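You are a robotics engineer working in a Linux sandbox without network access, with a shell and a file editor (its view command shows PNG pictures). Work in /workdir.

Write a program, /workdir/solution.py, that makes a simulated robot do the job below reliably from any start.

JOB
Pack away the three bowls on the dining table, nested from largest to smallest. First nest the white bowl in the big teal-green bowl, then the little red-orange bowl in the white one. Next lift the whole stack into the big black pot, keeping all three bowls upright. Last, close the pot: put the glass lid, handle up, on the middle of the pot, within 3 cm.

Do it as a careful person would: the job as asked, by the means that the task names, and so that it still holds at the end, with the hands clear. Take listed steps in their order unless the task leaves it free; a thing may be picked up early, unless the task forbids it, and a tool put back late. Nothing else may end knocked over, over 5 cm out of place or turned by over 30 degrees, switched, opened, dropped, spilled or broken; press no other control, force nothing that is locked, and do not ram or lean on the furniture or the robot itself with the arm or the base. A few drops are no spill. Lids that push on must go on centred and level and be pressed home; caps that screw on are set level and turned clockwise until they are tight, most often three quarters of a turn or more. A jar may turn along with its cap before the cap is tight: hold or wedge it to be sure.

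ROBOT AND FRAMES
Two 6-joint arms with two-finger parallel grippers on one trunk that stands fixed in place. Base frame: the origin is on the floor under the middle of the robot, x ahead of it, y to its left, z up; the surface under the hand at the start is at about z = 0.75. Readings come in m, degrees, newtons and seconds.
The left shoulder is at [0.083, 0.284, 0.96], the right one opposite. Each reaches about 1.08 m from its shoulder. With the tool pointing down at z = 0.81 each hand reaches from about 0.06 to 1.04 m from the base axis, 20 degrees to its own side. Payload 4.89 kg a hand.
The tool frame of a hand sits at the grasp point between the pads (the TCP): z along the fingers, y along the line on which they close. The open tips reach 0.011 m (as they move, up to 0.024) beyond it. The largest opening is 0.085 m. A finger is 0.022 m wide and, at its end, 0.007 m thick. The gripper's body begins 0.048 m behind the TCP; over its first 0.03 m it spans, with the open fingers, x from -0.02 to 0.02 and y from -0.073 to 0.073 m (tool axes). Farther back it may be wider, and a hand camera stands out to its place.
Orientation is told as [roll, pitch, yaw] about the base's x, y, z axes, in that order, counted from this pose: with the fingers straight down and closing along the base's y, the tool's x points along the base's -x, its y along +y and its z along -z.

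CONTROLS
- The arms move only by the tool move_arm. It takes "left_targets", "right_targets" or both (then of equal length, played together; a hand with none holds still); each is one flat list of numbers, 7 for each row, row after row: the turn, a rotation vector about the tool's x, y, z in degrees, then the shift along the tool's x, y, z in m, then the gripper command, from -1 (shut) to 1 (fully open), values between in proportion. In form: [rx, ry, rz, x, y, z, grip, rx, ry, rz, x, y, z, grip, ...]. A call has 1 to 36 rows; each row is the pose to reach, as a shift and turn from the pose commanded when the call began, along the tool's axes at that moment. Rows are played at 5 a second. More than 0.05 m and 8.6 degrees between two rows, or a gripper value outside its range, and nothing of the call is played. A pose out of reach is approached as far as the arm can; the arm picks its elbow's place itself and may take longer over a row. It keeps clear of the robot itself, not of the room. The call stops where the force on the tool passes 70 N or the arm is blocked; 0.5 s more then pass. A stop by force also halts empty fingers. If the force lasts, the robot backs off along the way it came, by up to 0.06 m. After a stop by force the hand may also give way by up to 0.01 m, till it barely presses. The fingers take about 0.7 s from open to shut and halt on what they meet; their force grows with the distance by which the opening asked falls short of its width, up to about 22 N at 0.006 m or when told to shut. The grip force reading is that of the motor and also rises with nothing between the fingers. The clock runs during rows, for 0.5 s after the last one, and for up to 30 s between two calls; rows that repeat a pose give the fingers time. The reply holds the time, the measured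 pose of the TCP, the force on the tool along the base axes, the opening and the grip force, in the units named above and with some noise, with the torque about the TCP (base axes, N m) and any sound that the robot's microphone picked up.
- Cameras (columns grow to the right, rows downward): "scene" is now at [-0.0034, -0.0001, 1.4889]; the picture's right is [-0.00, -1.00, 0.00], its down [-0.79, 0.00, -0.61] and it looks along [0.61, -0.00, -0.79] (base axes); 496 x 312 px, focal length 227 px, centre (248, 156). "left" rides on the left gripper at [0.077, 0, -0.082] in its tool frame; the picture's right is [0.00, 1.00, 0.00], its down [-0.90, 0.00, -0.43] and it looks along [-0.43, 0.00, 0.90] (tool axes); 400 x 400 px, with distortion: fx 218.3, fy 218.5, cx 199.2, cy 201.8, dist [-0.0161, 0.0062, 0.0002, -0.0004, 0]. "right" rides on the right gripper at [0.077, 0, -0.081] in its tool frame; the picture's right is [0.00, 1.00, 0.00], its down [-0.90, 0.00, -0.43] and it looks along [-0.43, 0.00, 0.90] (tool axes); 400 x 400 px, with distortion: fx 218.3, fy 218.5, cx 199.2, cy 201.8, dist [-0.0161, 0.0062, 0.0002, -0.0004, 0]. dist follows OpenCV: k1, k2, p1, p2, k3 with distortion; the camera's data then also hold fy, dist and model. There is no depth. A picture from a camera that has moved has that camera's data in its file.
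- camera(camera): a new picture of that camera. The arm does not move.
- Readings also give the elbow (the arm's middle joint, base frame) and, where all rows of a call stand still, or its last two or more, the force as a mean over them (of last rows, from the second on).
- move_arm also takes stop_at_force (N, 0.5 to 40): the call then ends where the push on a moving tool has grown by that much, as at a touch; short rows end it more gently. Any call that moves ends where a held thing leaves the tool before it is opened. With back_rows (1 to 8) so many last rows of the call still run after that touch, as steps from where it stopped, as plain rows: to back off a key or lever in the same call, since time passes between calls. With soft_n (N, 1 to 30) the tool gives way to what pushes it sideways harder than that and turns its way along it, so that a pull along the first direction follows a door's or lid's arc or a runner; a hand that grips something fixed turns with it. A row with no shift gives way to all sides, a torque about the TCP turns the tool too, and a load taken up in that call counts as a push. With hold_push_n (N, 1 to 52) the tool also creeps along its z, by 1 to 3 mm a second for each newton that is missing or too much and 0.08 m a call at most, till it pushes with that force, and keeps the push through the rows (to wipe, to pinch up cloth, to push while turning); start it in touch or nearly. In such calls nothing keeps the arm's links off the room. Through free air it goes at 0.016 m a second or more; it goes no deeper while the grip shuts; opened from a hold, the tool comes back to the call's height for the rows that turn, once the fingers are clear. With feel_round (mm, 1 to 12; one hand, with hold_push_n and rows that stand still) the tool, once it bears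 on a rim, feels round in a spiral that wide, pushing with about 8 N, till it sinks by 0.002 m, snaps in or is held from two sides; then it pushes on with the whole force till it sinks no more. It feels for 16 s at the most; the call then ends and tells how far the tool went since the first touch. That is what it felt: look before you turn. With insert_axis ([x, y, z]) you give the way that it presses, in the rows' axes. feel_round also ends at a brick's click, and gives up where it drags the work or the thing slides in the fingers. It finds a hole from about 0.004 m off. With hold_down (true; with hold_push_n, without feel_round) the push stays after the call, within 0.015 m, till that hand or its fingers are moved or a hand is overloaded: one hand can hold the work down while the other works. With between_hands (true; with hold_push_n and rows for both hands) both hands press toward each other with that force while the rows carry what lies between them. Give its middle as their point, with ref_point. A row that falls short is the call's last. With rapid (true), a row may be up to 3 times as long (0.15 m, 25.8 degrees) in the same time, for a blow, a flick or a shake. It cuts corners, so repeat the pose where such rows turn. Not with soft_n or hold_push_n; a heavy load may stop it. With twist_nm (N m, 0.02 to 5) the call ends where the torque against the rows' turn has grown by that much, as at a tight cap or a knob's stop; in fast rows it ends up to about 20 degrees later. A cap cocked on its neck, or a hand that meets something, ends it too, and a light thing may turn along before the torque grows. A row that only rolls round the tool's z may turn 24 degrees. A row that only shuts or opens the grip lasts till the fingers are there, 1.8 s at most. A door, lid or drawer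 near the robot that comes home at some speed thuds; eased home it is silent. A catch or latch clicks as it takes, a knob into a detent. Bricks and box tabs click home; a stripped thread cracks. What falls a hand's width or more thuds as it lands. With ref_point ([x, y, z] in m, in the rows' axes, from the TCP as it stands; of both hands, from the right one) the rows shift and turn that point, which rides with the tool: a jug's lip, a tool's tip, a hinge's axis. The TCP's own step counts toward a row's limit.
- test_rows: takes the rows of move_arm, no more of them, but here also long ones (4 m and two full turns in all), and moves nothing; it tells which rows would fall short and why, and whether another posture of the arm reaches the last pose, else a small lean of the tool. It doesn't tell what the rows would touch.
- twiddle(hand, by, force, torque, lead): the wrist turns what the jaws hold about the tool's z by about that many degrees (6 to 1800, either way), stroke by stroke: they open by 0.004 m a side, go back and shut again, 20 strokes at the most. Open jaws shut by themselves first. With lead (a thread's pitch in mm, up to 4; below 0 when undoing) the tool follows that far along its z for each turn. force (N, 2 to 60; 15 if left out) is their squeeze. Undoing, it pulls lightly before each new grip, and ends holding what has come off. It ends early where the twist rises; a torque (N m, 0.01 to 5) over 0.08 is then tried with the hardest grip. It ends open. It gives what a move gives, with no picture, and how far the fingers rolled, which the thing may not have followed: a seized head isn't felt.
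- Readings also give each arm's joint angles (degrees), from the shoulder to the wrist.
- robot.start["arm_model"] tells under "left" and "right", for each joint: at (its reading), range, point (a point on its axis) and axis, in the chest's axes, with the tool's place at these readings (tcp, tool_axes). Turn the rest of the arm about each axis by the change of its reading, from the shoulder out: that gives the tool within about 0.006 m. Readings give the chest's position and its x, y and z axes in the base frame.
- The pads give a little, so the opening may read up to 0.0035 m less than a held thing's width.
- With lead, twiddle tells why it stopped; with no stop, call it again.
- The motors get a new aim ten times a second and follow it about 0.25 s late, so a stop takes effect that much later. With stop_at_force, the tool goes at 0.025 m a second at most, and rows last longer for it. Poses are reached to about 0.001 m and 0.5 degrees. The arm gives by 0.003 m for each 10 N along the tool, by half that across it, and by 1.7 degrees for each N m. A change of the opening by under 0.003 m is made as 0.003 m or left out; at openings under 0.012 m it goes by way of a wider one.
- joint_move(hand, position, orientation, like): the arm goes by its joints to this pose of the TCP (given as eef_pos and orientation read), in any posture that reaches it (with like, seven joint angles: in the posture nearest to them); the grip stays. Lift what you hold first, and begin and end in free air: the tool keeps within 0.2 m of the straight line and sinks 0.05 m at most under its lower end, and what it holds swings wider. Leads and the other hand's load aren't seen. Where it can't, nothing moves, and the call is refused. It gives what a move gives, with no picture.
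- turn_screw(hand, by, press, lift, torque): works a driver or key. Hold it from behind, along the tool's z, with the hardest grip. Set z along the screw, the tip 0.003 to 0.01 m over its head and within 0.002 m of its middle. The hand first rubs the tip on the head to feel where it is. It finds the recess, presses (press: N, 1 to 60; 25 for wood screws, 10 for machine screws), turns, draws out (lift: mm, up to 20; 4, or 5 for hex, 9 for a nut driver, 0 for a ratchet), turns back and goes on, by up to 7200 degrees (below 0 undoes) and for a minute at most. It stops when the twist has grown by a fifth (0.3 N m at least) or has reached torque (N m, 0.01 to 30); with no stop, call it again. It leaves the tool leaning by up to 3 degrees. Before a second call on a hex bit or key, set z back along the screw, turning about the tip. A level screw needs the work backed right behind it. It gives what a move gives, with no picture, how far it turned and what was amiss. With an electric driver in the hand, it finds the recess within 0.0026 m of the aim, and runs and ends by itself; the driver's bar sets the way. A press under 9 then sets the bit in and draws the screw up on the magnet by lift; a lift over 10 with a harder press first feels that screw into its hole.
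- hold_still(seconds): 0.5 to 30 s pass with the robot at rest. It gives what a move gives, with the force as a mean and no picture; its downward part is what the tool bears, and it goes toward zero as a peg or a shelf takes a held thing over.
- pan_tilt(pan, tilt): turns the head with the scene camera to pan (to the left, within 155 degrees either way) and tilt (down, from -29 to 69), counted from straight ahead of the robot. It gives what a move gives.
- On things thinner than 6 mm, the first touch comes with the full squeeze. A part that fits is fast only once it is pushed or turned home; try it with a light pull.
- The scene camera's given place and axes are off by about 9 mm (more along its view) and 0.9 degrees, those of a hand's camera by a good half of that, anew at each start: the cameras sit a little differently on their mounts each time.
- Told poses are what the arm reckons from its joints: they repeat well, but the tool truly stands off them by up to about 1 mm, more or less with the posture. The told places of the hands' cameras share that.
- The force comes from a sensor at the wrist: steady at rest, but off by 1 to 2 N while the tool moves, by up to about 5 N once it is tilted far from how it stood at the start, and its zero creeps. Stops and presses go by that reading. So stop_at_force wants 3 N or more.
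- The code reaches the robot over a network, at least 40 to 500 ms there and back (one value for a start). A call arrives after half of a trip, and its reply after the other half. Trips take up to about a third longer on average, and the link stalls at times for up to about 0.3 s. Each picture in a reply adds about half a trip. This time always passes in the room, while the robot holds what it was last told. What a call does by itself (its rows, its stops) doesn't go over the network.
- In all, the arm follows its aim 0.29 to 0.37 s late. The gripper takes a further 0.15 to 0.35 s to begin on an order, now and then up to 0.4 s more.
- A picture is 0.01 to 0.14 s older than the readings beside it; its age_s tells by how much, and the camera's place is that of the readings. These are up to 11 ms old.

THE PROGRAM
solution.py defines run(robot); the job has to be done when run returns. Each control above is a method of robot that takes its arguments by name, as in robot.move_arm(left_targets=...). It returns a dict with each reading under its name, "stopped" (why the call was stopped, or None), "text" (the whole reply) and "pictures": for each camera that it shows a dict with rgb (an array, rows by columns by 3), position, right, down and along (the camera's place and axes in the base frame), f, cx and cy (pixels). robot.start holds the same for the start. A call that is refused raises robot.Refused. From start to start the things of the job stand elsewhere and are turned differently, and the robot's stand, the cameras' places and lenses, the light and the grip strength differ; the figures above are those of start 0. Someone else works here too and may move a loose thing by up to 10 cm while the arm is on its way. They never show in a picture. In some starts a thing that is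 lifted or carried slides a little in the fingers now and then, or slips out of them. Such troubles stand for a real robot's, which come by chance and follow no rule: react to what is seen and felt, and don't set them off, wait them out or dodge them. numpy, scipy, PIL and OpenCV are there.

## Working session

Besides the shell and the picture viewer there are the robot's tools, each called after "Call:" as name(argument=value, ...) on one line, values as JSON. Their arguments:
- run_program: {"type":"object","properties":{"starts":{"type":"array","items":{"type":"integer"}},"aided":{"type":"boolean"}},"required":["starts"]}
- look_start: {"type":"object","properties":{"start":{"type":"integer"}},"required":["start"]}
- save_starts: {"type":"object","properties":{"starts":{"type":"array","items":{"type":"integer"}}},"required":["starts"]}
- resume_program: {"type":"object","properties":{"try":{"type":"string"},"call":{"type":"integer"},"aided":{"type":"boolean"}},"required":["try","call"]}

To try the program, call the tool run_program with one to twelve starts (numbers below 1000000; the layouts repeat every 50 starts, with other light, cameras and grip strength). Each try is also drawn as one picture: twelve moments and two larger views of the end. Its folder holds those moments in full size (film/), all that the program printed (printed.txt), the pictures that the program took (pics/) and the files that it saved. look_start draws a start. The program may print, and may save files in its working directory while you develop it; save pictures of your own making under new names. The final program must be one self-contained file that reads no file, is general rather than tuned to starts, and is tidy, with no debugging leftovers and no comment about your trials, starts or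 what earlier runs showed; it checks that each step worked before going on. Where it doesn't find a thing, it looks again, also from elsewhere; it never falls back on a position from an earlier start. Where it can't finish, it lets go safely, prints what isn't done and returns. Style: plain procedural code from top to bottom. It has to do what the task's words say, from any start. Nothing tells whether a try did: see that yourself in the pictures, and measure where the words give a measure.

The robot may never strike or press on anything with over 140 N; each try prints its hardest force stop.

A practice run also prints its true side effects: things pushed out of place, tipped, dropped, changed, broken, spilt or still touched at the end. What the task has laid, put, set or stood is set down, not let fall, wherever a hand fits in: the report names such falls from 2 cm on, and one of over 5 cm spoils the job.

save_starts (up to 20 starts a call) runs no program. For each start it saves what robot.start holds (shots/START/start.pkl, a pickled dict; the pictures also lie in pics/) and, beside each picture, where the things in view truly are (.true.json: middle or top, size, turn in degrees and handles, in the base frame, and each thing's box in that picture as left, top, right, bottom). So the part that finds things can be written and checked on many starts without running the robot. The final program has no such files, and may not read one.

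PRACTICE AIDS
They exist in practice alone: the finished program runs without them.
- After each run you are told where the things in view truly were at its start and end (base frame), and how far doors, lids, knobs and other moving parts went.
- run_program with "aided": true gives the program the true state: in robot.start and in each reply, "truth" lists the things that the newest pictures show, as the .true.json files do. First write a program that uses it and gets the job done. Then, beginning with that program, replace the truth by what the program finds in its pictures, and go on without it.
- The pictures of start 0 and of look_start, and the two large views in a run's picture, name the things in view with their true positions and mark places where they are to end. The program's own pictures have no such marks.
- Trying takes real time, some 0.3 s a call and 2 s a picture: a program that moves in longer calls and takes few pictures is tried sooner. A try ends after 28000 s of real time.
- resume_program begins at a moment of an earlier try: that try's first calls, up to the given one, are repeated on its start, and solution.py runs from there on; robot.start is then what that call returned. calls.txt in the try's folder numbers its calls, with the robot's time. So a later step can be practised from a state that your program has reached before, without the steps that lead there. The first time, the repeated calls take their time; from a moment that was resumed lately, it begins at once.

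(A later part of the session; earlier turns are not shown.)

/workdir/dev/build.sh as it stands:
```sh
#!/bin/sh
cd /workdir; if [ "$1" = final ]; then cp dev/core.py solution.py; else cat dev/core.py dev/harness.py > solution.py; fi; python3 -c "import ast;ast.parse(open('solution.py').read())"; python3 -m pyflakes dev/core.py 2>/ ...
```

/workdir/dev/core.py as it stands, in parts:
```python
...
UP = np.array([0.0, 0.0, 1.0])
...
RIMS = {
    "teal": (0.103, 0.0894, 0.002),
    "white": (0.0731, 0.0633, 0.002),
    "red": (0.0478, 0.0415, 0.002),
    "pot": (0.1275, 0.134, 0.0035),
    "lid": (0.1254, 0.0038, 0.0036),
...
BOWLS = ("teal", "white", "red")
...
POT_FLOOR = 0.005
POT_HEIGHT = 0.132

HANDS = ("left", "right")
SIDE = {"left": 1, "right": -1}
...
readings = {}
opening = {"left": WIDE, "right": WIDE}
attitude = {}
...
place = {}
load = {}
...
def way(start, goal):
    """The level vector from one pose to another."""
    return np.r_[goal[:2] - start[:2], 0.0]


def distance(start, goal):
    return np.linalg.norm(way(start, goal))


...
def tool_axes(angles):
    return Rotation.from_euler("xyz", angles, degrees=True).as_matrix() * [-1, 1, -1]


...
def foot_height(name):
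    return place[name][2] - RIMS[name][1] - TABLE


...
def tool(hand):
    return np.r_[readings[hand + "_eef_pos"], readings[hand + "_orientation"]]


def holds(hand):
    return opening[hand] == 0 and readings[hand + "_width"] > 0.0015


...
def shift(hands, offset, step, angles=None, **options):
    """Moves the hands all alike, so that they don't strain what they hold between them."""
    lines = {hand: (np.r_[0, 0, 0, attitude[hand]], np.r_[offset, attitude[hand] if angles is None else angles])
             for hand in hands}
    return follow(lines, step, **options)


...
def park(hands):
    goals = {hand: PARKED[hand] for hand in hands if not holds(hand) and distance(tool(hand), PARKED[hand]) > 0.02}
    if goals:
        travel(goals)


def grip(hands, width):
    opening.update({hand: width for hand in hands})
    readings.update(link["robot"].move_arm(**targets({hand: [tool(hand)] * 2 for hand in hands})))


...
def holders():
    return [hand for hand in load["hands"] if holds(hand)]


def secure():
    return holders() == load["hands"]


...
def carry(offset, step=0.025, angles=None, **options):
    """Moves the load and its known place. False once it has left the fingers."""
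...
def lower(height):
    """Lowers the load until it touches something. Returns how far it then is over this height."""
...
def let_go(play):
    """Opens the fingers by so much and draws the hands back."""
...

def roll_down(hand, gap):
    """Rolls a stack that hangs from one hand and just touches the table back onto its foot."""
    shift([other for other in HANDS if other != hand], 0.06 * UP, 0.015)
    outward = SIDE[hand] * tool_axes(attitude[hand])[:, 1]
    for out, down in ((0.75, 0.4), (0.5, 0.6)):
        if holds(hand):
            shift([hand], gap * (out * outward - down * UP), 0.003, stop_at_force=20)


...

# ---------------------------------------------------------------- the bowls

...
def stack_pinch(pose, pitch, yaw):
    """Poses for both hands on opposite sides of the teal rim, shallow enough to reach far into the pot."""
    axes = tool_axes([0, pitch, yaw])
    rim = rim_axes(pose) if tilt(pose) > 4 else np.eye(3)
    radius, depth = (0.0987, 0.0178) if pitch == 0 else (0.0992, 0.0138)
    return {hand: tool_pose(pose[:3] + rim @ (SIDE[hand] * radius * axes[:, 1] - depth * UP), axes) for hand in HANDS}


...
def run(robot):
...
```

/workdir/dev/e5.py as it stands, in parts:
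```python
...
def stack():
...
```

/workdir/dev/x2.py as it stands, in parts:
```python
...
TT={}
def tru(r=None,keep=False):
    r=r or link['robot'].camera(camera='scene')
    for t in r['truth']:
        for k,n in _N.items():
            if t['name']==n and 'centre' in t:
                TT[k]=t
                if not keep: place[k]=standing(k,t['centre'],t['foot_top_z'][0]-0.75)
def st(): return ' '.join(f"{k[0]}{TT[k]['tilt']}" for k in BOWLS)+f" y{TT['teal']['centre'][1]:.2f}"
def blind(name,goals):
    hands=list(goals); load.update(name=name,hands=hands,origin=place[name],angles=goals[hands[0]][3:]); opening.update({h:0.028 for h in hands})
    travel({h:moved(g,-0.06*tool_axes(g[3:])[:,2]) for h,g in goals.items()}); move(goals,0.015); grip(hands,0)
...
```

```bash
cd /workdir; awk '/stow>take>grip/{f=1} f' runs/016_start66/log.txt | cut -c1-230 | sed 's/ T=\[[^]]*\]//' | sed -n 1,75p
```

```text
#120 t=167.1 stow>take>grip left p=[0.4263, 0.0873, 0.8466] o=[-0.5, 0.0, -0.6] F=[-0.4, 1.4, 0.8] w=0.0109 
#120 t=167.1 stow>take>grip right p=[0.4266, -0.1119, 0.8467] o=[0.6, 0.5, 0.0] F=[-0.2, -2.9, -0.1] w=0.0109 
#121 t=168.8 stow>set_in_pot>lift>carry left p=[0.4268, 0.087, 0.871] o=[-0.5, 0.0, -0.6] F=[-0.8, 2.0, -4.1] w=0.0109 
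#121 t=168.8 stow>set_in_pot>lift>carry right p=[0.427, -0.112, 0.8713] o=[0.7, 0.4, 0.0] F=[0.4, -1.4, -5.2] w=0.0109 
      TRUE white [0.427, -0.01, 0.814] yaw 16.0 tilt 0 [0.781, 0.847]
      TRUE teal [0.426, -0.012, 0.82] yaw -179.0 tilt 0 [0.774, 0.866]
      TRUE red [0.428, -0.011, 0.81] yaw 85.0 tilt 0 [0.789, 0.832]
#122 pic31 left stow>set_in_pot>lift
#123 pic32 right stow>set_in_pot>lift
      spot teal left+right span 0.025 geo 0.23 cpu 0.3 [0.4264 -0.0113 0.8610] tilt 2.1 ERR [0.4 0.7] dz -2.4 truetilt 0
#124 t=172.3 stow>set_in_pot>lift>carry left p=[0.4263, 0.0876, 1.0056] o=[-0.2, 0.0, -0.5] F=[-0.3, 4.4, -5.0] w=0.0096 
#124 t=172.3 stow>set_in_pot>lift>carry right p=[0.4271, -0.1123, 1.0063] o=[0.5, 0.5, 0.0] F=[0.4, -4.3, -4.1] w=0.0104 
#126 t=174.2 stow>set_in_pot>line_up>carry left p=[0.5321, 0.1012, 1.0055] o=[0.4, 0.1, -0.4] F=[-0.2, -0.5, 0.4] w=0.0 STOP stopped in row 5 (left hand): the held thing left the tool; the commanded pose is 
#126 t=174.2 stow>set_in_pot>line_up>carry right p=[0.5322, -0.0969, 1.0047] o=[-0.6, 0.7, 0.1] F=[-2.8, -2.0, -9.6] w=0.0112 STOP stopped in row 5 (left hand): the held thing left the tool; the commanded pose
#127 t=175.9 stow>put_back>carry left p=[0.5319, 0.1012, 1.082] o=[0.4, 0.0, -0.4] F=[-0.4, 0.0, 0.7] w=0.0 
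#127 t=175.9 stow>put_back>carry right p=[0.5326, -0.0964, 1.0816] o=[-0.6, 0.5, 0.1] F=[-0.4, 0.5, -9.7] w=0.0109 
#128 t=177.1 stow>put_back>carry left p=[0.532, 0.1012, 1.0819] o=[0.4, 0.0, -0.4] F=[-0.1, 0.1, 0.7] w=0.0 
#128 t=177.1 stow>put_back>carry right p=[0.5329, -0.0966, 1.0816] o=[-0.5, 0.7, 0.2] F=[-0.9, 0.1, -9.7] w=0.0109 
#129 t=179.1 stow>put_back>carry left p=[0.4258, 0.0872, 1.0821] o=[0.4, 0.0, -0.4] F=[1.0, -0.3, 0.5] w=0.0 
#129 t=179.1 stow>put_back>carry right p=[0.4274, -0.1108, 1.0826] o=[-0.5, 0.7, 0.1] F=[-0.5, -0.4, -8.7] w=0.0109 
#130 t=186.9 stow>put_back>lower>carry left p=[0.4258, 0.0878, 0.9824] o=[0.4, 0.0, -0.4] F=[-0.7, -0.1, 0.7] w=0.0 
#130 t=186.9 stow>put_back>lower>carry right p=[0.4262, -0.1116, 0.9829] o=[-0.5, 0.7, 0.2] F=[-0.2, -0.4, -8.6] w=0.0109 
#131 t=190.1 stow>put_back>lower>carry left p=[0.4263, 0.088, 0.9506] o=[0.4, 0.0, -0.4] F=[-0.1, -0.6, 0.7] w=0.0 STOP stopped in row 13 (right hand): the force on the tool changed by as much as was asked; the
#131 t=190.1 stow>put_back>lower>carry right p=[0.4257, -0.1123, 0.9517] o=[-0.5, 0.8, 0.2] F=[-0.9, -0.2, -9.0] w=0.0109 STOP stopped in row 13 (right hand): the force on the tool changed by as much as was a
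#132 t=191.9 stow>put_back>roll_down left p=[0.4265, 0.0881, 1.0101] o=[0.4, 0.0, -0.4] F=[-0.1, -0.7, -0.4] w=0.0 
#133 t=198.7 stow>put_back>roll_down right p=[0.4254, -0.1886, 0.9131] o=[0.0, 0.9, 0.3] F=[-0.6, 0.8, -3.0] w=0.0068 
#134 t=205.1 stow>put_back>roll_down right p=[0.4241, -0.2384, 0.8568] o=[1.1, 0.4, 0.6] F=[-2.6, 4.1, 10.2] w=0.0083 
#135 t=208.1 stow>put_back>let_go>grip left p=[0.4259, 0.0881, 1.0101] o=[0.4, 0.0, -0.4] F=[-0.2, -1.1, -0.2] w=0.0281 
#135 t=208.1 stow>put_back>let_go>grip right p=[0.4229, -0.2359, 0.8609] o=[3.3, 1.1, 2.0] F=[0.2, -0.1, -0.2] w=0.0289 
#136 t=209.9 stow>put_back>let_go left p=[0.4258, 0.0874, 1.0704] o=[0.4, 0.0, -0.4] F=[0.2, -1.0, -0.4] w=0.0281 
#136 t=209.9 stow>put_back>let_go right p=[0.4254, -0.2435, 0.9111] o=[3.3, 1.1, 1.9] F=[-0.1, 0.8, -0.6] w=0.0289 
#137 t=211.8 stow>stack_in_pot>find>park>travel right p=[0.4252, -0.2439, 1.1007] o=[3.3, 1.0, 2.0] F=[0.0, -0.8, -0.3] w=0.0289 
#138 t=214.2 stow>stack_in_pot>find>park>travel right p=[0.4497, -0.5206, 1.0986] o=[0.3, -0.2, -0.1] F=[0.5, -0.7, -0.2] w=0.0289 
#139 t=216.8 stow>stack_in_pot>find>look_down>travel left p=[0.7197, 0.031, 1.0692] o=[-0.3, 0.2, -30.4] F=[-0.1, 0.2, -0.1] w=0.0848 
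      TRUE white [0.412, -0.12, 0.79] yaw 20.0 tilt 1 [0.756, 0.824]
      TRUE teal [0.413, -0.135, 0.796] yaw -174.0 tilt 1 [0.749, 0.844]
      TRUE red [0.413, -0.105, 0.786] yaw 83.0 tilt 1 [0.763, 0.809]
      TRUE pot [0.732, 0.038, 0.816] yaw 89.0 tilt 0 [0.75, 0.882]
#140 pic33 left stow>stack_in_pot>find>look_down
      spot pot left span 0.18 geo 0.45 cpu 0.3 [0.7314 0.0385 0.8839] tilt 0.1 ERR [-0.6 0.5] dz -0.1 truetilt 0
#141 t=219.9 stow>stack_in_pot>nested>find>look_down>travel left p=[0.4257, -0.0108, 0.9992] o=[0.3, -0.1, -49.8] F=[-0.4, -1.3, 0.0] w=0.0848 
#142 pic34 left stow>stack_in_pot>nested>find>look_down
#143 t=221.7 stow>stack_in_pot>nested>find>look_down left p=[0.4868, 0.0391, 1.0295] o=[0.0, -0.1, -49.8] F=[-0.2, -0.3, 0.6] w=0.0848 
#144 pic35 left stow>stack_in_pot>nested>find>look_down
      spot teal left+left span 0.03 geo 0.43 cpu 13.9 [0.4125 -0.1343 0.8400] tilt 0.9 ERR [-0.5 0.7] dz 1.6 truetilt 1
#145 t=240.2 stow>stack_in_pot>nested>find>look_down>travel left p=[0.412, -0.1349, 1.0002] o=[0.1, 0.1, -57.5] F=[0.3, -0.2, -0.3] w=0.0848 
#146 pic36 left stow>stack_in_pot>nested>find>look_down
#147 t=242.1 stow>stack_in_pot>nested>find>look_down left p=[0.4803, -0.0908, 1.03] o=[0.0, 0.1, -57.5] F=[-0.5, -0.1, -0.1] w=0.0848 
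#148 pic37 left stow>stack_in_pot>nested>find>look_down
      spot teal left+left span 0.03 geo 0.42 cpu 13.6 [0.4128 -0.1340 0.8405] tilt 1.0 ERR [-0.2 1.0] dz 2.1 truetilt 1
      spot white left span 0.04 geo 0.48 cpu 0.1 [0.4117 -0.1202 0.8192] tilt 0.2 ERR [-0.3 -0.2] dz -0.1 truetilt 1
      spot red left span 0.04 geo 0.40 cpu 0.1 [0.4132 -0.1059 0.8027] tilt 0.4 ERR [0.2 -0.9] dz -1.8 truetilt 1
#150 t=261.4 stow>take>travel left p=[0.4122, -0.0354, 0.9299] o=[0.0, 0.0, -0.1] F=[-0.6, -1.0, -0.8] w=0.0281 
#150 t=261.4 stow>take>travel right p=[0.412, -0.2318, 0.9296] o=[0.0, 0.1, 0.0] F=[0.3, -0.2, 0.7] w=0.0289 
#151 t=263.6 stow>take>travel left p=[0.4134, -0.0357, 0.9068] o=[0.0, 0.0, -0.2] F=[-0.1, -1.3, -0.2] w=0.0281 
#151 t=263.6 stow>take>travel right p=[0.4129, -0.2332, 0.9077] o=[0.0, 0.0, -0.1] F=[-0.4, -0.2, 1.8] w=0.0289 
#152 pic38 left stow>take
#153 pic39 right stow>take
      spot teal left+right span 0.12 geo 0.36 cpu 0.1 [0.4127 -0.1337 0.8406] tilt 1.0 ERR [-0.3 1.3] dz 2.2 truetilt 1
#154 t=268.5 stow>take left p=[0.4128, -0.0351, 0.847] o=[0.0, 0.0, -0.2] F=[-0.2, -0.1, 0.0] w=0.0281 
#154 t=268.5 stow>take right p=[0.4131, -0.2324, 0.8469] o=[0.0, 0.0, -0.1] F=[-0.7, -0.3, 1.4] w=0.0289 
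#155 pic40 left stow>take
#156 pic41 right stow>take
      spot teal left+right span 0.006 geo 0.41 cpu 0.1 [0.4122 -0.1339 0.8409] tilt 1.0 ERR [-0.8 1.1] dz 2.5 truetilt 1
#157 t=270.7 stow>take>grip left p=[0.4109, -0.0347, 0.8473] o=[-0.9, -0.1, -1.1] F=[-4.5, 3.1, 3.1] w=0.0099 
#157 t=270.7 stow>take>grip right p=[0.4153, -0.2327, 0.8472] o=[1.1, 0.0, -1.3] F=[6.7, -2.1, 0.4] w=0.0099 
#158 t=272.5 stow>set_in_pot>lift>carry left p=[0.4099, -0.0338, 0.8688] o=[-1.0, -0.1, -1.2] F=[-7.8, 0.5, -5.9] w=0.0099 
#158 t=272.5 stow>set_in_pot>lift>carry right p=[0.4159, -0.2319, 0.8702] o=[1.2, 0.2, -1.4] F=[6.7, -0.8, -4.8] w=0.0096 
      TRUE white [0.411, -0.118, 0.812] yaw 22.0 tilt 1 [0.778, 0.847]
      TRUE teal [0.413, -0.134, 0.818] yaw -173.0 tilt 1 [0.771, 0.866]
      TRUE red [0.412, -0.104, 0.808] yaw 85.0 tilt 1 [0.785, 0.831]
#159 pic42 left stow>set_in_pot>lift
#160 pic43 right stow>set_in_pot>lift
      spot teal left+right span 0.025 geo 0.29 cpu 0.3 [0.4131 -0.1326 0.8625] tilt 1.4 ERR [0.1 1.4] dz 2.1 truetilt 1
#161 t=275.7 stow>set_in_pot>lift>carry left p=[0.41, -0.0339, 1.0003] o=[-0.8, 0.1, -1.3] F=[-7.0, 0.5, -7.1] w=0.0096 
```

View /workdir/runs/016_start66/film.png

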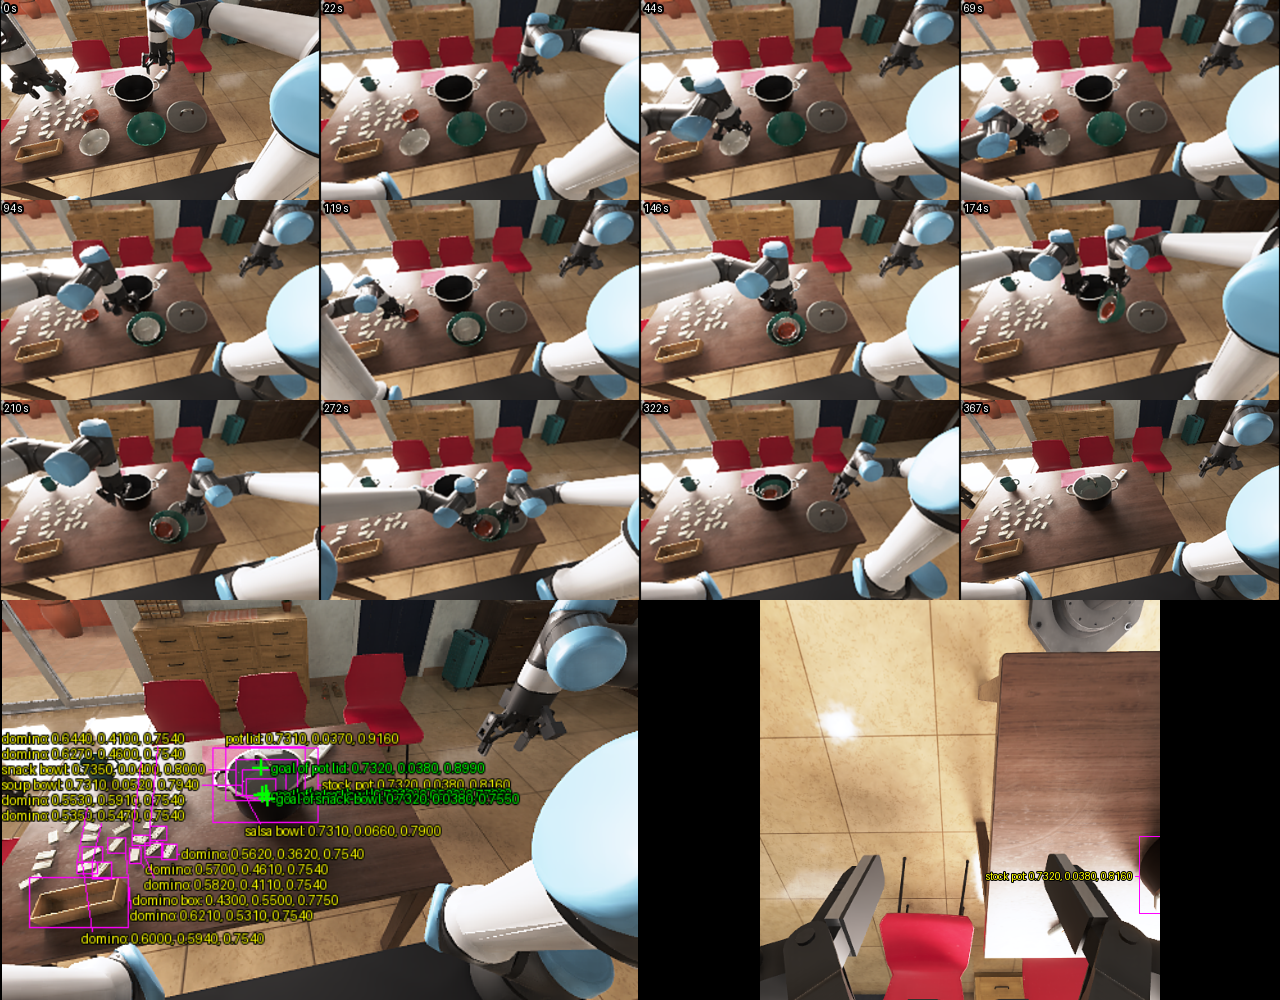

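```bash
cd /workdir; cat dev/x2.py; python3 - <<'E'
s=open('dev/core.py').read()
old=s[s.index("def roll_down(hand, gap):"):s.index("# ---------------------------------------------------------------- the bowls")]
new='''def outside(hand):
    """The direction away from the other hand when both hold the stack."""
    return SIDE[hand] * tool_axes(attitude[hand])[:, 1]


def roll_down(hand, gap):
    """Rolls a stack that hangs from one hand and just touches the table back onto its foot."""
    shift([other for other in HANDS if other != hand], 0.06 * UP, 0.015)
    for out, down in ((0.75, 0.4), (0.5, 0.6)):
        if holds(hand):
            shift([hand], gap * (out * outside(hand) - down * UP), 0.003, stop_at_force=20)


def put_back():
    """Sets what is still held down where it came from, and frees the hands."""
    if not load:
        return
    name = load["name"]
    if holders() and (distance(place[name], load["origin"]) > 0.03 or foot_height(name) > 0.11):
        carry(max(0, POT_HEIGHT + (0.025 if secure() else 0.1) - foot_height(name)) * UP)
        carry(np.zeros(3), angles=load["angles"])
        rolling = 0 if secure() else sum(0.11 * outside(hand) for hand in holders())
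        carry(way(place[name], load["origin"]) - rolling)
    gap = lower(0)
    if holders() and not secure():
        roll_down(holders()[0], gap)
    let_go(0.02)


'''
s=s.replace(old,new)
open('dev/core.py','w').write(s)
E
```

```text
# ---- experiment: one hand lets go of the stack, put_back rolls it down
_N={'white':'soup bowl','teal':'snack bowl','red':'salsa bowl','pot':'stock pot','lid':'pot lid'}
TT={}
def tru(r=None,keep=False):
    r=r or link['robot'].camera(camera='scene')
    for t in r['truth']:
        for k,n in _N.items():
            if t['name']==n and 'centre' in t:
                TT[k]=t
                if not keep: place[k]=standing(k,t['centre'],t['foot_top_z'][0]-0.75)
def st(): return ' '.join(f"{k[0]}{TT[k]['tilt']}" for k in BOWLS)+f" y{TT['teal']['centre'][1]:.2f}"
def blind(name,goals):
    hands=list(goals); load.update(name=name,hands=hands,origin=place[name],angles=goals[hands[0]][3:]); opening.update({h:0.028 for h in hands})
    travel({h:moved(g,-0.06*tool_axes(g[3:])[:,2]) for h,g in goals.items()}); move(goals,0.015); grip(hands,0)
_rd=roll_down; S=['']
def roll_down(hand,gap):
    tru(keep=True); S[0]+=f" touch gap{gap:.3f} [{st()}]"; _rd(hand,gap); tru(keep=True)
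    S[0]+=f" rolled z{tool(hand)[2]:.3f} F{readings[hand+'_ft_force']} {'STOP' if readings['stopped'] else ''} w{readings[hand+'_width']} [{st()}]"
def run(robot):
    link['robot']=robot; readings.update(robot.start); attitude.update({h:tool(h)[3:] for h in HANDS}); tru(robot.start)
    park(['right'])
    for n,into in (('white','teal'),('red','white')):
        for _ in range(4):
            blind(n,{'left':rim_pinch(n,place[n],90,14)})
            if holds('left') and carry(0.16*UP) and carry(way(place[n],place[into])-[0,0.005,0],angles=np.array([-10.,0,0])) and carry(-0.12*UP): lower(foot_height(into)+0.007)
            let_go(0.009); travel({'left':np.r_[0.45,0.5,1.0,0,0,0]}); tru()
            if distance(place[n],place[into])<0.03: break
    for k,H in enumerate((0.03,0.06,0.09,0.11,0.11)):
        blind('teal',stack_pinch(place['teal'],0,0)); y0=place['teal'][1]; gf=readings['left_grip_force']
        ok=carry(H*UP,0.02); loser='left' if y0>0.02 else 'right'
        if ok: grip([loser],readings[loser+'_width']+0.004); readings.update(robot.hold_still(seconds=0.6))
        S[0]=f"H{H} gf{gf:.0f} {'forced' if ok else 'OWN'} keep={holders()}"
        put_back(); park(HANDS); tru(); print(S[0],'end',st())
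        if max(TT[b]['tilt'] for b in BOWLS)>10 or distance(place['teal'],place['red'])>0.04: break
```

```bash
cd /workdir; python3 - <<'E'
x=open('dev/x2.py').read()
i=x.index("    for k,H in enumerate(")
x=x[:i]+'''    for k,(H,f) in enumerate(((0.13,0),(0.154,0.35),(0.154,0.65),(0.154,0.95))):
        blind('teal',stack_pinch(place['teal'],0,0)); o=place['teal'].copy(); p0=place['pot'].copy()
        ok=carry(H*UP,0.02) and carry(f*way(place['teal'],place['pot'])); loser=HANDS[(k+int(robot.start['right_eef_pos'][0]*1e4))%2]
        if ok: grip([loser],readings[loser+'_width']+0.004); readings.update(robot.hold_still(seconds=0.6))
        S[0]=f"H{H} f{f} {'forced' if ok else 'OWN'} keep={holders()}"
        put_back(); park(HANDS); tru(); print(S[0],'end',st(),'off',np.round(way(o,place['teal'])[:2],3),'pot',round(distance(p0,place['pot']),3))
        if max(TT[b]['tilt'] for b in BOWLS)>10 or distance(place['teal'],place['red'])>0.04: break
'''
open('dev/x5.py','w').write(x)
E
cat dev/core.py dev/x5.py > solution.py
```

```text
(no output)
```

Call:
run_program(starts=[66,3,14,9], aided=true)

```text
start 66: the program ran to its end; ended at 273 s after 111 calls; force stops 0; side effects: snack bowl was dropped, not set down; snack bowl was let fall 15 cm into its place; picture: runs/017_start66/film.png
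truly, at the start (base frame, m): soup bowl middle [0.409, 0.263, 0.783], turned 15.0 degrees; snack bowl middle [0.426, -0.013, 0.796], turned -179.0 degrees; salsa bowl middle [0.61, 0.32, 0.772], turned 90.0 degrees; stock pot top [0.72, 0.03, 0.755], turned 90.0 degrees; pot lid middle [0.52, -0.28, 0.783], turned 90.0 degrees; stock pot middle [0.72, 0.03, 0.816], turned 90.0 degrees; domino middle [0.564, 0.359, 0.754], turned 160.0 degrees; domino middle [0.582, 0.411, 0.754], turned 137.0 degrees; domino middle [0.57, 0.461, 0.754], turned -176.0 degrees; domino box middle [0.43, 0.55, 0.775], turned 94.0 degrees; domino middle [0.644, 0.41, 0.754], turned 152.0 degrees; domino middle [0.627, 0.46, 0.754], turned -118.0 degrees; domino middle [0.535, 0.547, 0.754], turned -26.0 degrees
truly, at the end (base frame, m): soup bowl middle [0.422, -0.104, 0.804], turned 7.0 degrees; snack bowl middle [0.423, -0.068, 0.795], turned -169.0 degrees; salsa bowl middle [0.42, -0.093, 0.793], turned 48.0 degrees; stock pot top [0.724, 0.055, 0.755], turned 88.0 degrees; pot lid middle [0.52, -0.281, 0.783], turned 90.0 degrees; stock pot middle [0.724, 0.055, 0.816], turned 88.0 degrees; domino box middle [0.43, 0.55, 0.775], turned 94.0 degrees; domino middle [0.535, 0.547, 0.754], turned -26.0 degrees; domino middle [0.553, 0.591, 0.754], turned -84.0 degrees; domino middle [0.57, 0.461, 0.754], turned -176.0 degrees; domino middle [0.6, 0.594, 0.754], turned 123.0 degrees; domino middle [0.582, 0.411, 0.754], turned 137.0 degrees; domino middle [0.621, 0.531, 0.754], turned 157.0 degrees; domino middle [0.627, 0.46, 0.754], turned -118.0 degrees; domino middle [0.563, 0.361, 0.754], turned 161.0 degrees; domino middle [0.644, 0.41, 0.754], turned 152.0 degrees
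truly, parts that move: remote cooler key slides from 0 (shut) to 2 (open) mm: -0 at the start, -0 to -0 on the way, -0 at the end; remote warmer key slides from 0 (shut) to 2 (open) mm: -0 at the start, -0 to -0 on the way, -0 at the end; remote power key slides from 0 (shut) to 2 (open) mm: -0 at the start, -0 to -0 on the way, -0 at the end
H0.13 f0 forced keep=['right'] end t0 w0 r0 y-0.12 off [-0.001 -0.111] pot 0.0
H0.154 f0.35 forced keep=['left'] touch gap0.079 [t33 w32 r30 y-0.20] rolled z0.849 F[-0.7, -2.1, 1.8]  w0.0096 [t3 w3 r3 y-0.14] end t3 w3 r3 y-0.14 off [ 0.006 -0.012] pot 0.009
H0.154 f0.65 forced keep=['right'] touch gap0.059 [t29 w29 r26 y-0.06] rolled z0.865 F[0.5, -2.4, 6.8]  w0.0109 [t9 w8 r5 y-0.08] end t0 w0 r0 y-0.09 off [-0.003  0.047] pot 0.0
H0.154 f0.95 forced keep=['left'] touch gap0.106 [t53 w20 r20 y-0.13] rolled z0.857 F[-6.7, 3.6, 15.6]  w0.0057 [t10 w40 r39 y-0.07] end t0 w33 r31 y-0.07 off [-0.005  0.021] pot 0.021

start 3: the program ran to its end; ended at 286 s after 119 calls; force stops 0; side effects: stock pot was pushed out of place; snack bowl was dropped, not set down; snack bowl was let fall 10 cm into its place; picture: runs/017_start3/film.png
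truly, at the start (base frame, m): soup bowl middle [0.452, 0.214, 0.783], turned 50.0 degrees; snack bowl middle [0.463, -0.057, 0.796], turned -74.0 degrees; salsa bowl middle [0.66, 0.27, 0.772], turned 90.0 degrees; stock pot top [0.77, -0.02, 0.755], turned 90.0 degrees; pot lid middle [0.617, -0.376, 0.783], turned 70.0 degrees; stock pot middle [0.77, -0.02, 0.816], turned 90.0 degrees; domino middle [0.614, 0.309, 0.754], turned 160.0 degrees; domino middle [0.632, 0.361, 0.754], turned 137.0 degrees; domino middle [0.694, 0.36, 0.754], turned 152.0 degrees; domino middle [0.62, 0.411, 0.754], turned -176.0 degrees
truly, at the end (base frame, m): soup bowl middle [0.525, -0.164, 0.794], turned 57.0 degrees; snack bowl middle [0.52, -0.149, 0.8], turned -58.0 degrees; salsa bowl middle [0.53, -0.174, 0.79], turned 90.0 degrees; stock pot top [0.529, -0.156, 0.755], turned 96.0 degrees; pot lid middle [0.617, -0.377, 0.783], turned 70.0 degrees; stock pot middle [0.529, -0.156, 0.816], turned 96.0 degrees; domino box middle [0.48, 0.5, 0.775], turned 94.0 degrees; domino middle [0.585, 0.497, 0.754], turned -26.0 degrees; domino middle [0.603, 0.541, 0.754], turned -84.0 degrees; domino middle [0.65, 0.544, 0.754], turned 123.0 degrees; domino middle [0.62, 0.411, 0.754], turned -176.0 degrees; domino middle [0.583, 0.683, 0.754], turned -53.0 degrees; domino middle [0.671, 0.481, 0.754], turned 157.0 degrees; domino middle [0.634, 0.672, 0.754], turned -86.0 degrees; domino middle [0.632, 0.361, 0.754], turned 137.0 degrees; domino middle [0.677, 0.41, 0.754], turned -118.0 degrees
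truly, parts that move: remote cooler key slides from 0 (shut) to 2 (open) mm: -0 at the start, -0 to -0 on the way, -0 at the end; remote warmer key slides from 0 (shut) to 2 (open) mm: -0 at the start, -0 to -0 on the way, -0 at the end; remote power key slides from 0 (shut) to 2 (open) mm: -0 at the start, -0 to -0 on the way, -0 at the end
H0.13 f0 forced keep=['right'] touch gap0.112 [t55 w40 r38 y-0.03] rolled z0.854 F[2.7, -3.4, 13.6]  w0.0041 [t9 w9 r9 y-0.08] end t0 w0 r0 y-0.09 off [ 0.011 -0.028] pot 0.0
H0.154 f0.35 forced keep=['left'] touch gap0.085 [t41 w40 r38 y-0.14] rolled z0.853 F[0.1, -5.7, 11.0]  w0.0056 [t2 w2 r2 y-0.09] end t0 w0 r0 y-0.09 off [ 0.002 -0.007] pot 0.01
H0.154 f0.65 forced keep=['right'] end t0 w0 r0 y-0.16 off [-0.013 -0.07 ] pot 0.0
H0.154 f0.95 forced keep=['left'] touch gap0.237 [t56 w51 r41 y-0.19] rolled z0.994 F[0.0, -2.0, 4.6] STOP w0.0 [t3 w3 r3 y-0.09] end t0 w0 r0 y-0.15 off [0.057 0.013] pot 0.287

start 14: the program ran to its end; ended at 203 s after 95 calls; force stops 0; side effects: none; picture: runs/017_start14/film.png
truly, at the start (base frame, m): soup bowl middle [0.534, 0.139, 0.783], turned 81.0 degrees; snack bowl middle [0.463, -0.126, 0.796], turned 176.0 degrees; salsa bowl middle [0.66, 0.32, 0.772], turned 90.0 degrees; pot lid middle [0.736, -0.303, 0.783], turned -82.0 degrees; stock pot middle [0.77, 0.03, 0.816], turned 90.0 degrees; domino middle [0.614, 0.359, 0.754], turned 160.0 degrees; domino middle [0.632, 0.411, 0.754], turned 137.0 degrees; domino middle [0.62, 0.461, 0.754], turned -176.0 degrees; domino middle [0.694, 0.41, 0.754], turned 152.0 degrees; domino middle [0.677, 0.46, 0.754], turned -118.0 degrees; domino middle [0.742, 0.443, 0.754], turned 164.0 degrees; domino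 box middle [0.48, 0.55, 0.775], turned 94.0 degrees; domino middle [0.585, 0.547, 0.754], turned -26.0 degrees; domino middle [0.784, 0.412, 0.754], turned -129.0 degrees; domino middle [0.809, 0.354, 0.754], turned 158.0 degrees; domino middle [0.671, 0.531, 0.754], turned 157.0 degrees
truly, at the end (base frame, m): soup bowl middle [0.55, 0.285, 0.789], turned 6.0 degrees; snack bowl middle [0.548, 0.278, 0.795], turned 136.0 degrees; salsa bowl middle [0.56, 0.293, 0.785], turned -1.0 degrees; pot lid middle [0.736, -0.303, 0.783], turned -82.0 degrees; stock pot middle [0.774, 0.052, 0.816], turned 84.0 degrees; domino box middle [0.48, 0.55, 0.775], turned 94.0 degrees; domino middle [0.585, 0.547, 0.754], turned -26.0 degrees; domino middle [0.603, 0.591, 0.754], turned -84.0 degrees; domino middle [0.62, 0.461, 0.754], turned -176.0 degrees; domino middle [0.632, 0.411, 0.754], turned 137.0 degrees; domino middle [0.65, 0.594, 0.754], turned 123.0 degrees; domino middle [0.671, 0.531, 0.754], turned 157.0 degrees; domino middle [0.609, 0.366, 0.754], turned 161.0 degrees; domino middle [0.677, 0.46, 0.754], turned -118.0 degrees; domino middle [0.583, 0.733, 0.754], turned -53.0 degrees; domino middle [0.694, 0.41, 0.754], turned 152.0 degrees
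truly, parts that move: remote cooler key slides from 0 (shut) to 2 (open) mm: -0 at the start, -0 to -0 on the way, -0 at the end; remote warmer key slides from 0 (shut) to 2 (open) mm: -0 at the start, -0 to -0 on the way, -0 at the end
H0.13 f0 OWN keep=['right'] touch gap0.059 [t26 w24 r21 y-0.15] rolled z0.849 F[0.1, 4.9, 0.3]  w0.0093 [t0 w0 r0 y-0.20] end t0 w0 r0 y-0.20 off [ 0.008 -0.074] pot 0.0
H0.154 f0.35 forced keep=[] end t0 w0 r0 y0.02 off [0.078 0.223] pot 0.011
H0.154 f0.65 OWN keep=['left'] touch gap0.069 [t31 w30 r28 y0.06] rolled z0.851 F[1.3, -4.4, 0.5]  w0.0072 [t1 w1 r1 y0.11] end t0 w0 r0 y0.11 off [0.007 0.091] pot 0.003
H0.154 f0.95 forced keep=['left'] touch gap0.183 [t55 w54 r51 y0.08] rolled z0.952 F[-0.2, 0.4, -6.4] STOP w0.0043 [t50 w47 r44 y0.22] end t0 w0 r0 y0.28 off [-0.008  0.164] pot 0.014

start 9: the program ran to its end; ended at 311 s after 119 calls; force stops 0; side effects: none; picture: runs/017_start9/film.png
truly, at the start (base frame, m): soup bowl middle [0.376, 0.216, 0.783], turned -88.0 degrees; snack bowl middle [0.44, 0.0, 0.796], turned 90.0 degrees; salsa bowl middle [0.61, 0.32, 0.772], turned 90.0 degrees; stock pot top [0.72, 0.03, 0.755], turned 90.0 degrees; pot lid middle [0.47, -0.308, 0.783], turned 176.0 degrees; stock pot middle [0.72, 0.03, 0.816], turned 90.0 degrees; domino middle [0.564, 0.359, 0.754], turned 160.0 degrees; domino middle [0.582, 0.411, 0.754], turned 137.0 degrees; domino middle [0.57, 0.461, 0.754], turned -176.0 degrees; domino middle [0.644, 0.41, 0.754], turned 152.0 degrees; domino middle [0.627, 0.46, 0.754], turned -118.0 degrees; domino middle [0.535, 0.547, 0.754], turned -26.0 degrees; domino box middle [0.43, 0.55, 0.775], turned 94.0 degrees; domino middle [0.692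, 0.443, 0.754], turned 164.0 degrees; domino middle [0.621, 0.531, 0.754], turned 157.0 degrees; domino middle [0.734, 0.412, 0.754], turned -129.0 degrees
truly, at the end (base frame, m): soup bowl middle [0.439, -0.043, 0.789], turned -81.0 degrees; snack bowl middle [0.443, -0.026, 0.795], turned 105.0 degrees; salsa bowl middle [0.441, -0.057, 0.785], turned 97.0 degrees; stock pot top [0.718, 0.038, 0.755], turned 90.0 degrees; pot lid middle [0.47, -0.308, 0.783], turned 176.0 degrees; stock pot middle [0.718, 0.038, 0.816], turned 90.0 degrees; domino box middle [0.43, 0.55, 0.775], turned 94.0 degrees; domino middle [0.535, 0.547, 0.754], turned -26.0 degrees; domino middle [0.553, 0.591, 0.754], turned -84.0 degrees; domino middle [0.57, 0.461, 0.754], turned -176.0 degrees; domino middle [0.6, 0.594, 0.754], turned 123.0 degrees; domino middle [0.582, 0.411, 0.754], turned 137.0 degrees; domino middle [0.621, 0.531, 0.754], turned 157.0 degrees; domino middle [0.627, 0.46, 0.754], turned -118.0 degrees; domino middle [0.56, 0.364, 0.754], turned 161.0 degrees; domino middle [0.644, 0.41, 0.754], turned 152.0 degrees
truly, parts that move: remote cooler key slides from 0 (shut) to 2 (open) mm: -0 at the start, -0 to -0 on the way, -0 at the end; remote warmer key slides from 0 (shut) to 2 (open) mm: -0 at the start, -0 to -0 on the way, -0 at the end; remote power key slides from 0 (shut) to 2 (open) mm: -0 at the start, -0 to -0 on the way, -0 at the end
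H0.13 f0 forced keep=['right'] touch gap0.111 [t53 w48 r44 y0.04] rolled z0.854 F[-0.8, 1.3, 15.5]  w0.0076 [t6 w6 r6 y-0.02] end t0 w0 r0 y-0.02 off [ 0.001 -0.023] pot 0.0
H0.154 f0.35 forced keep=['left'] touch gap0.078 [t38 w35 r34 y-0.09] rolled z0.852 F[3.0, -5.2, 10.0]  w0.01 [t0 w0 r0 y-0.04] end t0 w0 r0 y-0.04 off [ 0.007 -0.015] pot 0.001
H0.154 f0.65 forced keep=['right'] touch gap0.071 [t34 w32 r30 y0.03] rolled z0.849 F[0.0, 5.4, 0.9]  w0.0081 [t0 w0 r0 y-0.01] end t0 w0 r0 y-0.02 off [-0.013  0.022] pot 0.0
H0.154 f0.95 forced keep=['left'] touch gap0.081 [t40 w38 r35 y-0.08] rolled z0.852 F[0.8, -7.6, 7.3]  w0.0059 [t0 w0 r0 y-0.03] end t0 w0 r0 y-0.03 off [ 0.008 -0.01 ] pot 0.009
```

```bash
cd /workdir; python3 - <<'E'
s=open('dev/core.py').read()
old=s[s.index("def roll_down(hand, gap):"):s.index("# ---------------------------------------------------------------- the bowls")]
new='''def roll_down(hand):
    """Takes a stack that hangs from one hand back to its place and rolls it onto its foot there."""
    if distance(place["teal"], place["pot"]) < RIMS["pot"][0] + 0.04:
        carry((POT_HEIGHT + HANGING - foot_height("teal")) * UP, 0.01)
    outward = SIDE[hand] * tool_axes(attitude[hand])[:, 1]
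    if foot_height("teal") > 0.11:
        carry(way(place["teal"], load["origin"]) - 0.1 * outward, 0.012)
    gap = lower(0)
    shift([other for other in HANDS if other != hand], 0.06 * UP, 0.015)
    for out, down in ((0.75, 0.4), (0.5, 0.6)):
        if holds(hand):
            shift([hand], gap * (out * outward - down * UP), 0.003, stop_at_force=20)


def put_back():
    """Sets what is still held down where it came from, and frees the hands."""
    if not load:
        return
    name = load["name"]
    if secure() and distance(place[name], load["origin"]) > 0.03:
        carry(max(0, POT_HEIGHT + 0.025 - foot_height(name)) * UP)
        carry(np.zeros(3), angles=load["angles"])
        carry(way(place[name], load["origin"]))
    if secure():
        lower(0)
    if holders() and not secure():
        roll_down(holders()[0])
    let_go(0.02)


'''
s=s[:s.index("def outside(hand):")]+new+s[s.index("# ---------------------------------------------------------------- the bowls"):]
s=s.replace("POT_HEIGHT = 0.132\n","POT_HEIGHT = 0.132\nHANGING = 0.14\n")
open('dev/core.py','w').write(s)
x=open('dev/x5.py').read()
old=x[x.index("_rd=roll_down"):x.index("def run(robot)")]
new='''_sh=shift; S=['']; ON=[0]
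def shift(hands,offset,step,*a,**o):
    r=_sh(hands,offset,step,*a,**o)
    if ON[0] and any(opening[h]==0 for h in hands): S[0]+=f" z{tool(ON[0])[2]:.2f}w{readings[ON[0]+'_width']*1000:.0f}"+('!' if readings['stopped'] else '')
    return r
'''
x=x.replace(old,new).replace("        put_back(); park","        ON[0]=(holders()+[0])[0]; put_back(); ON[0]=0; park").replace("((0.13,0),(0.154,0.35),(0.154,0.65),(0.154,0.95))","((0.154,1.0),(0.154,0.8),(0.154,0.5),(0.14,0))")
open('dev/x5.py','w').write(x)
E
cat dev/core.py dev/x5.py > solution.py
```

```text
(no output)
```

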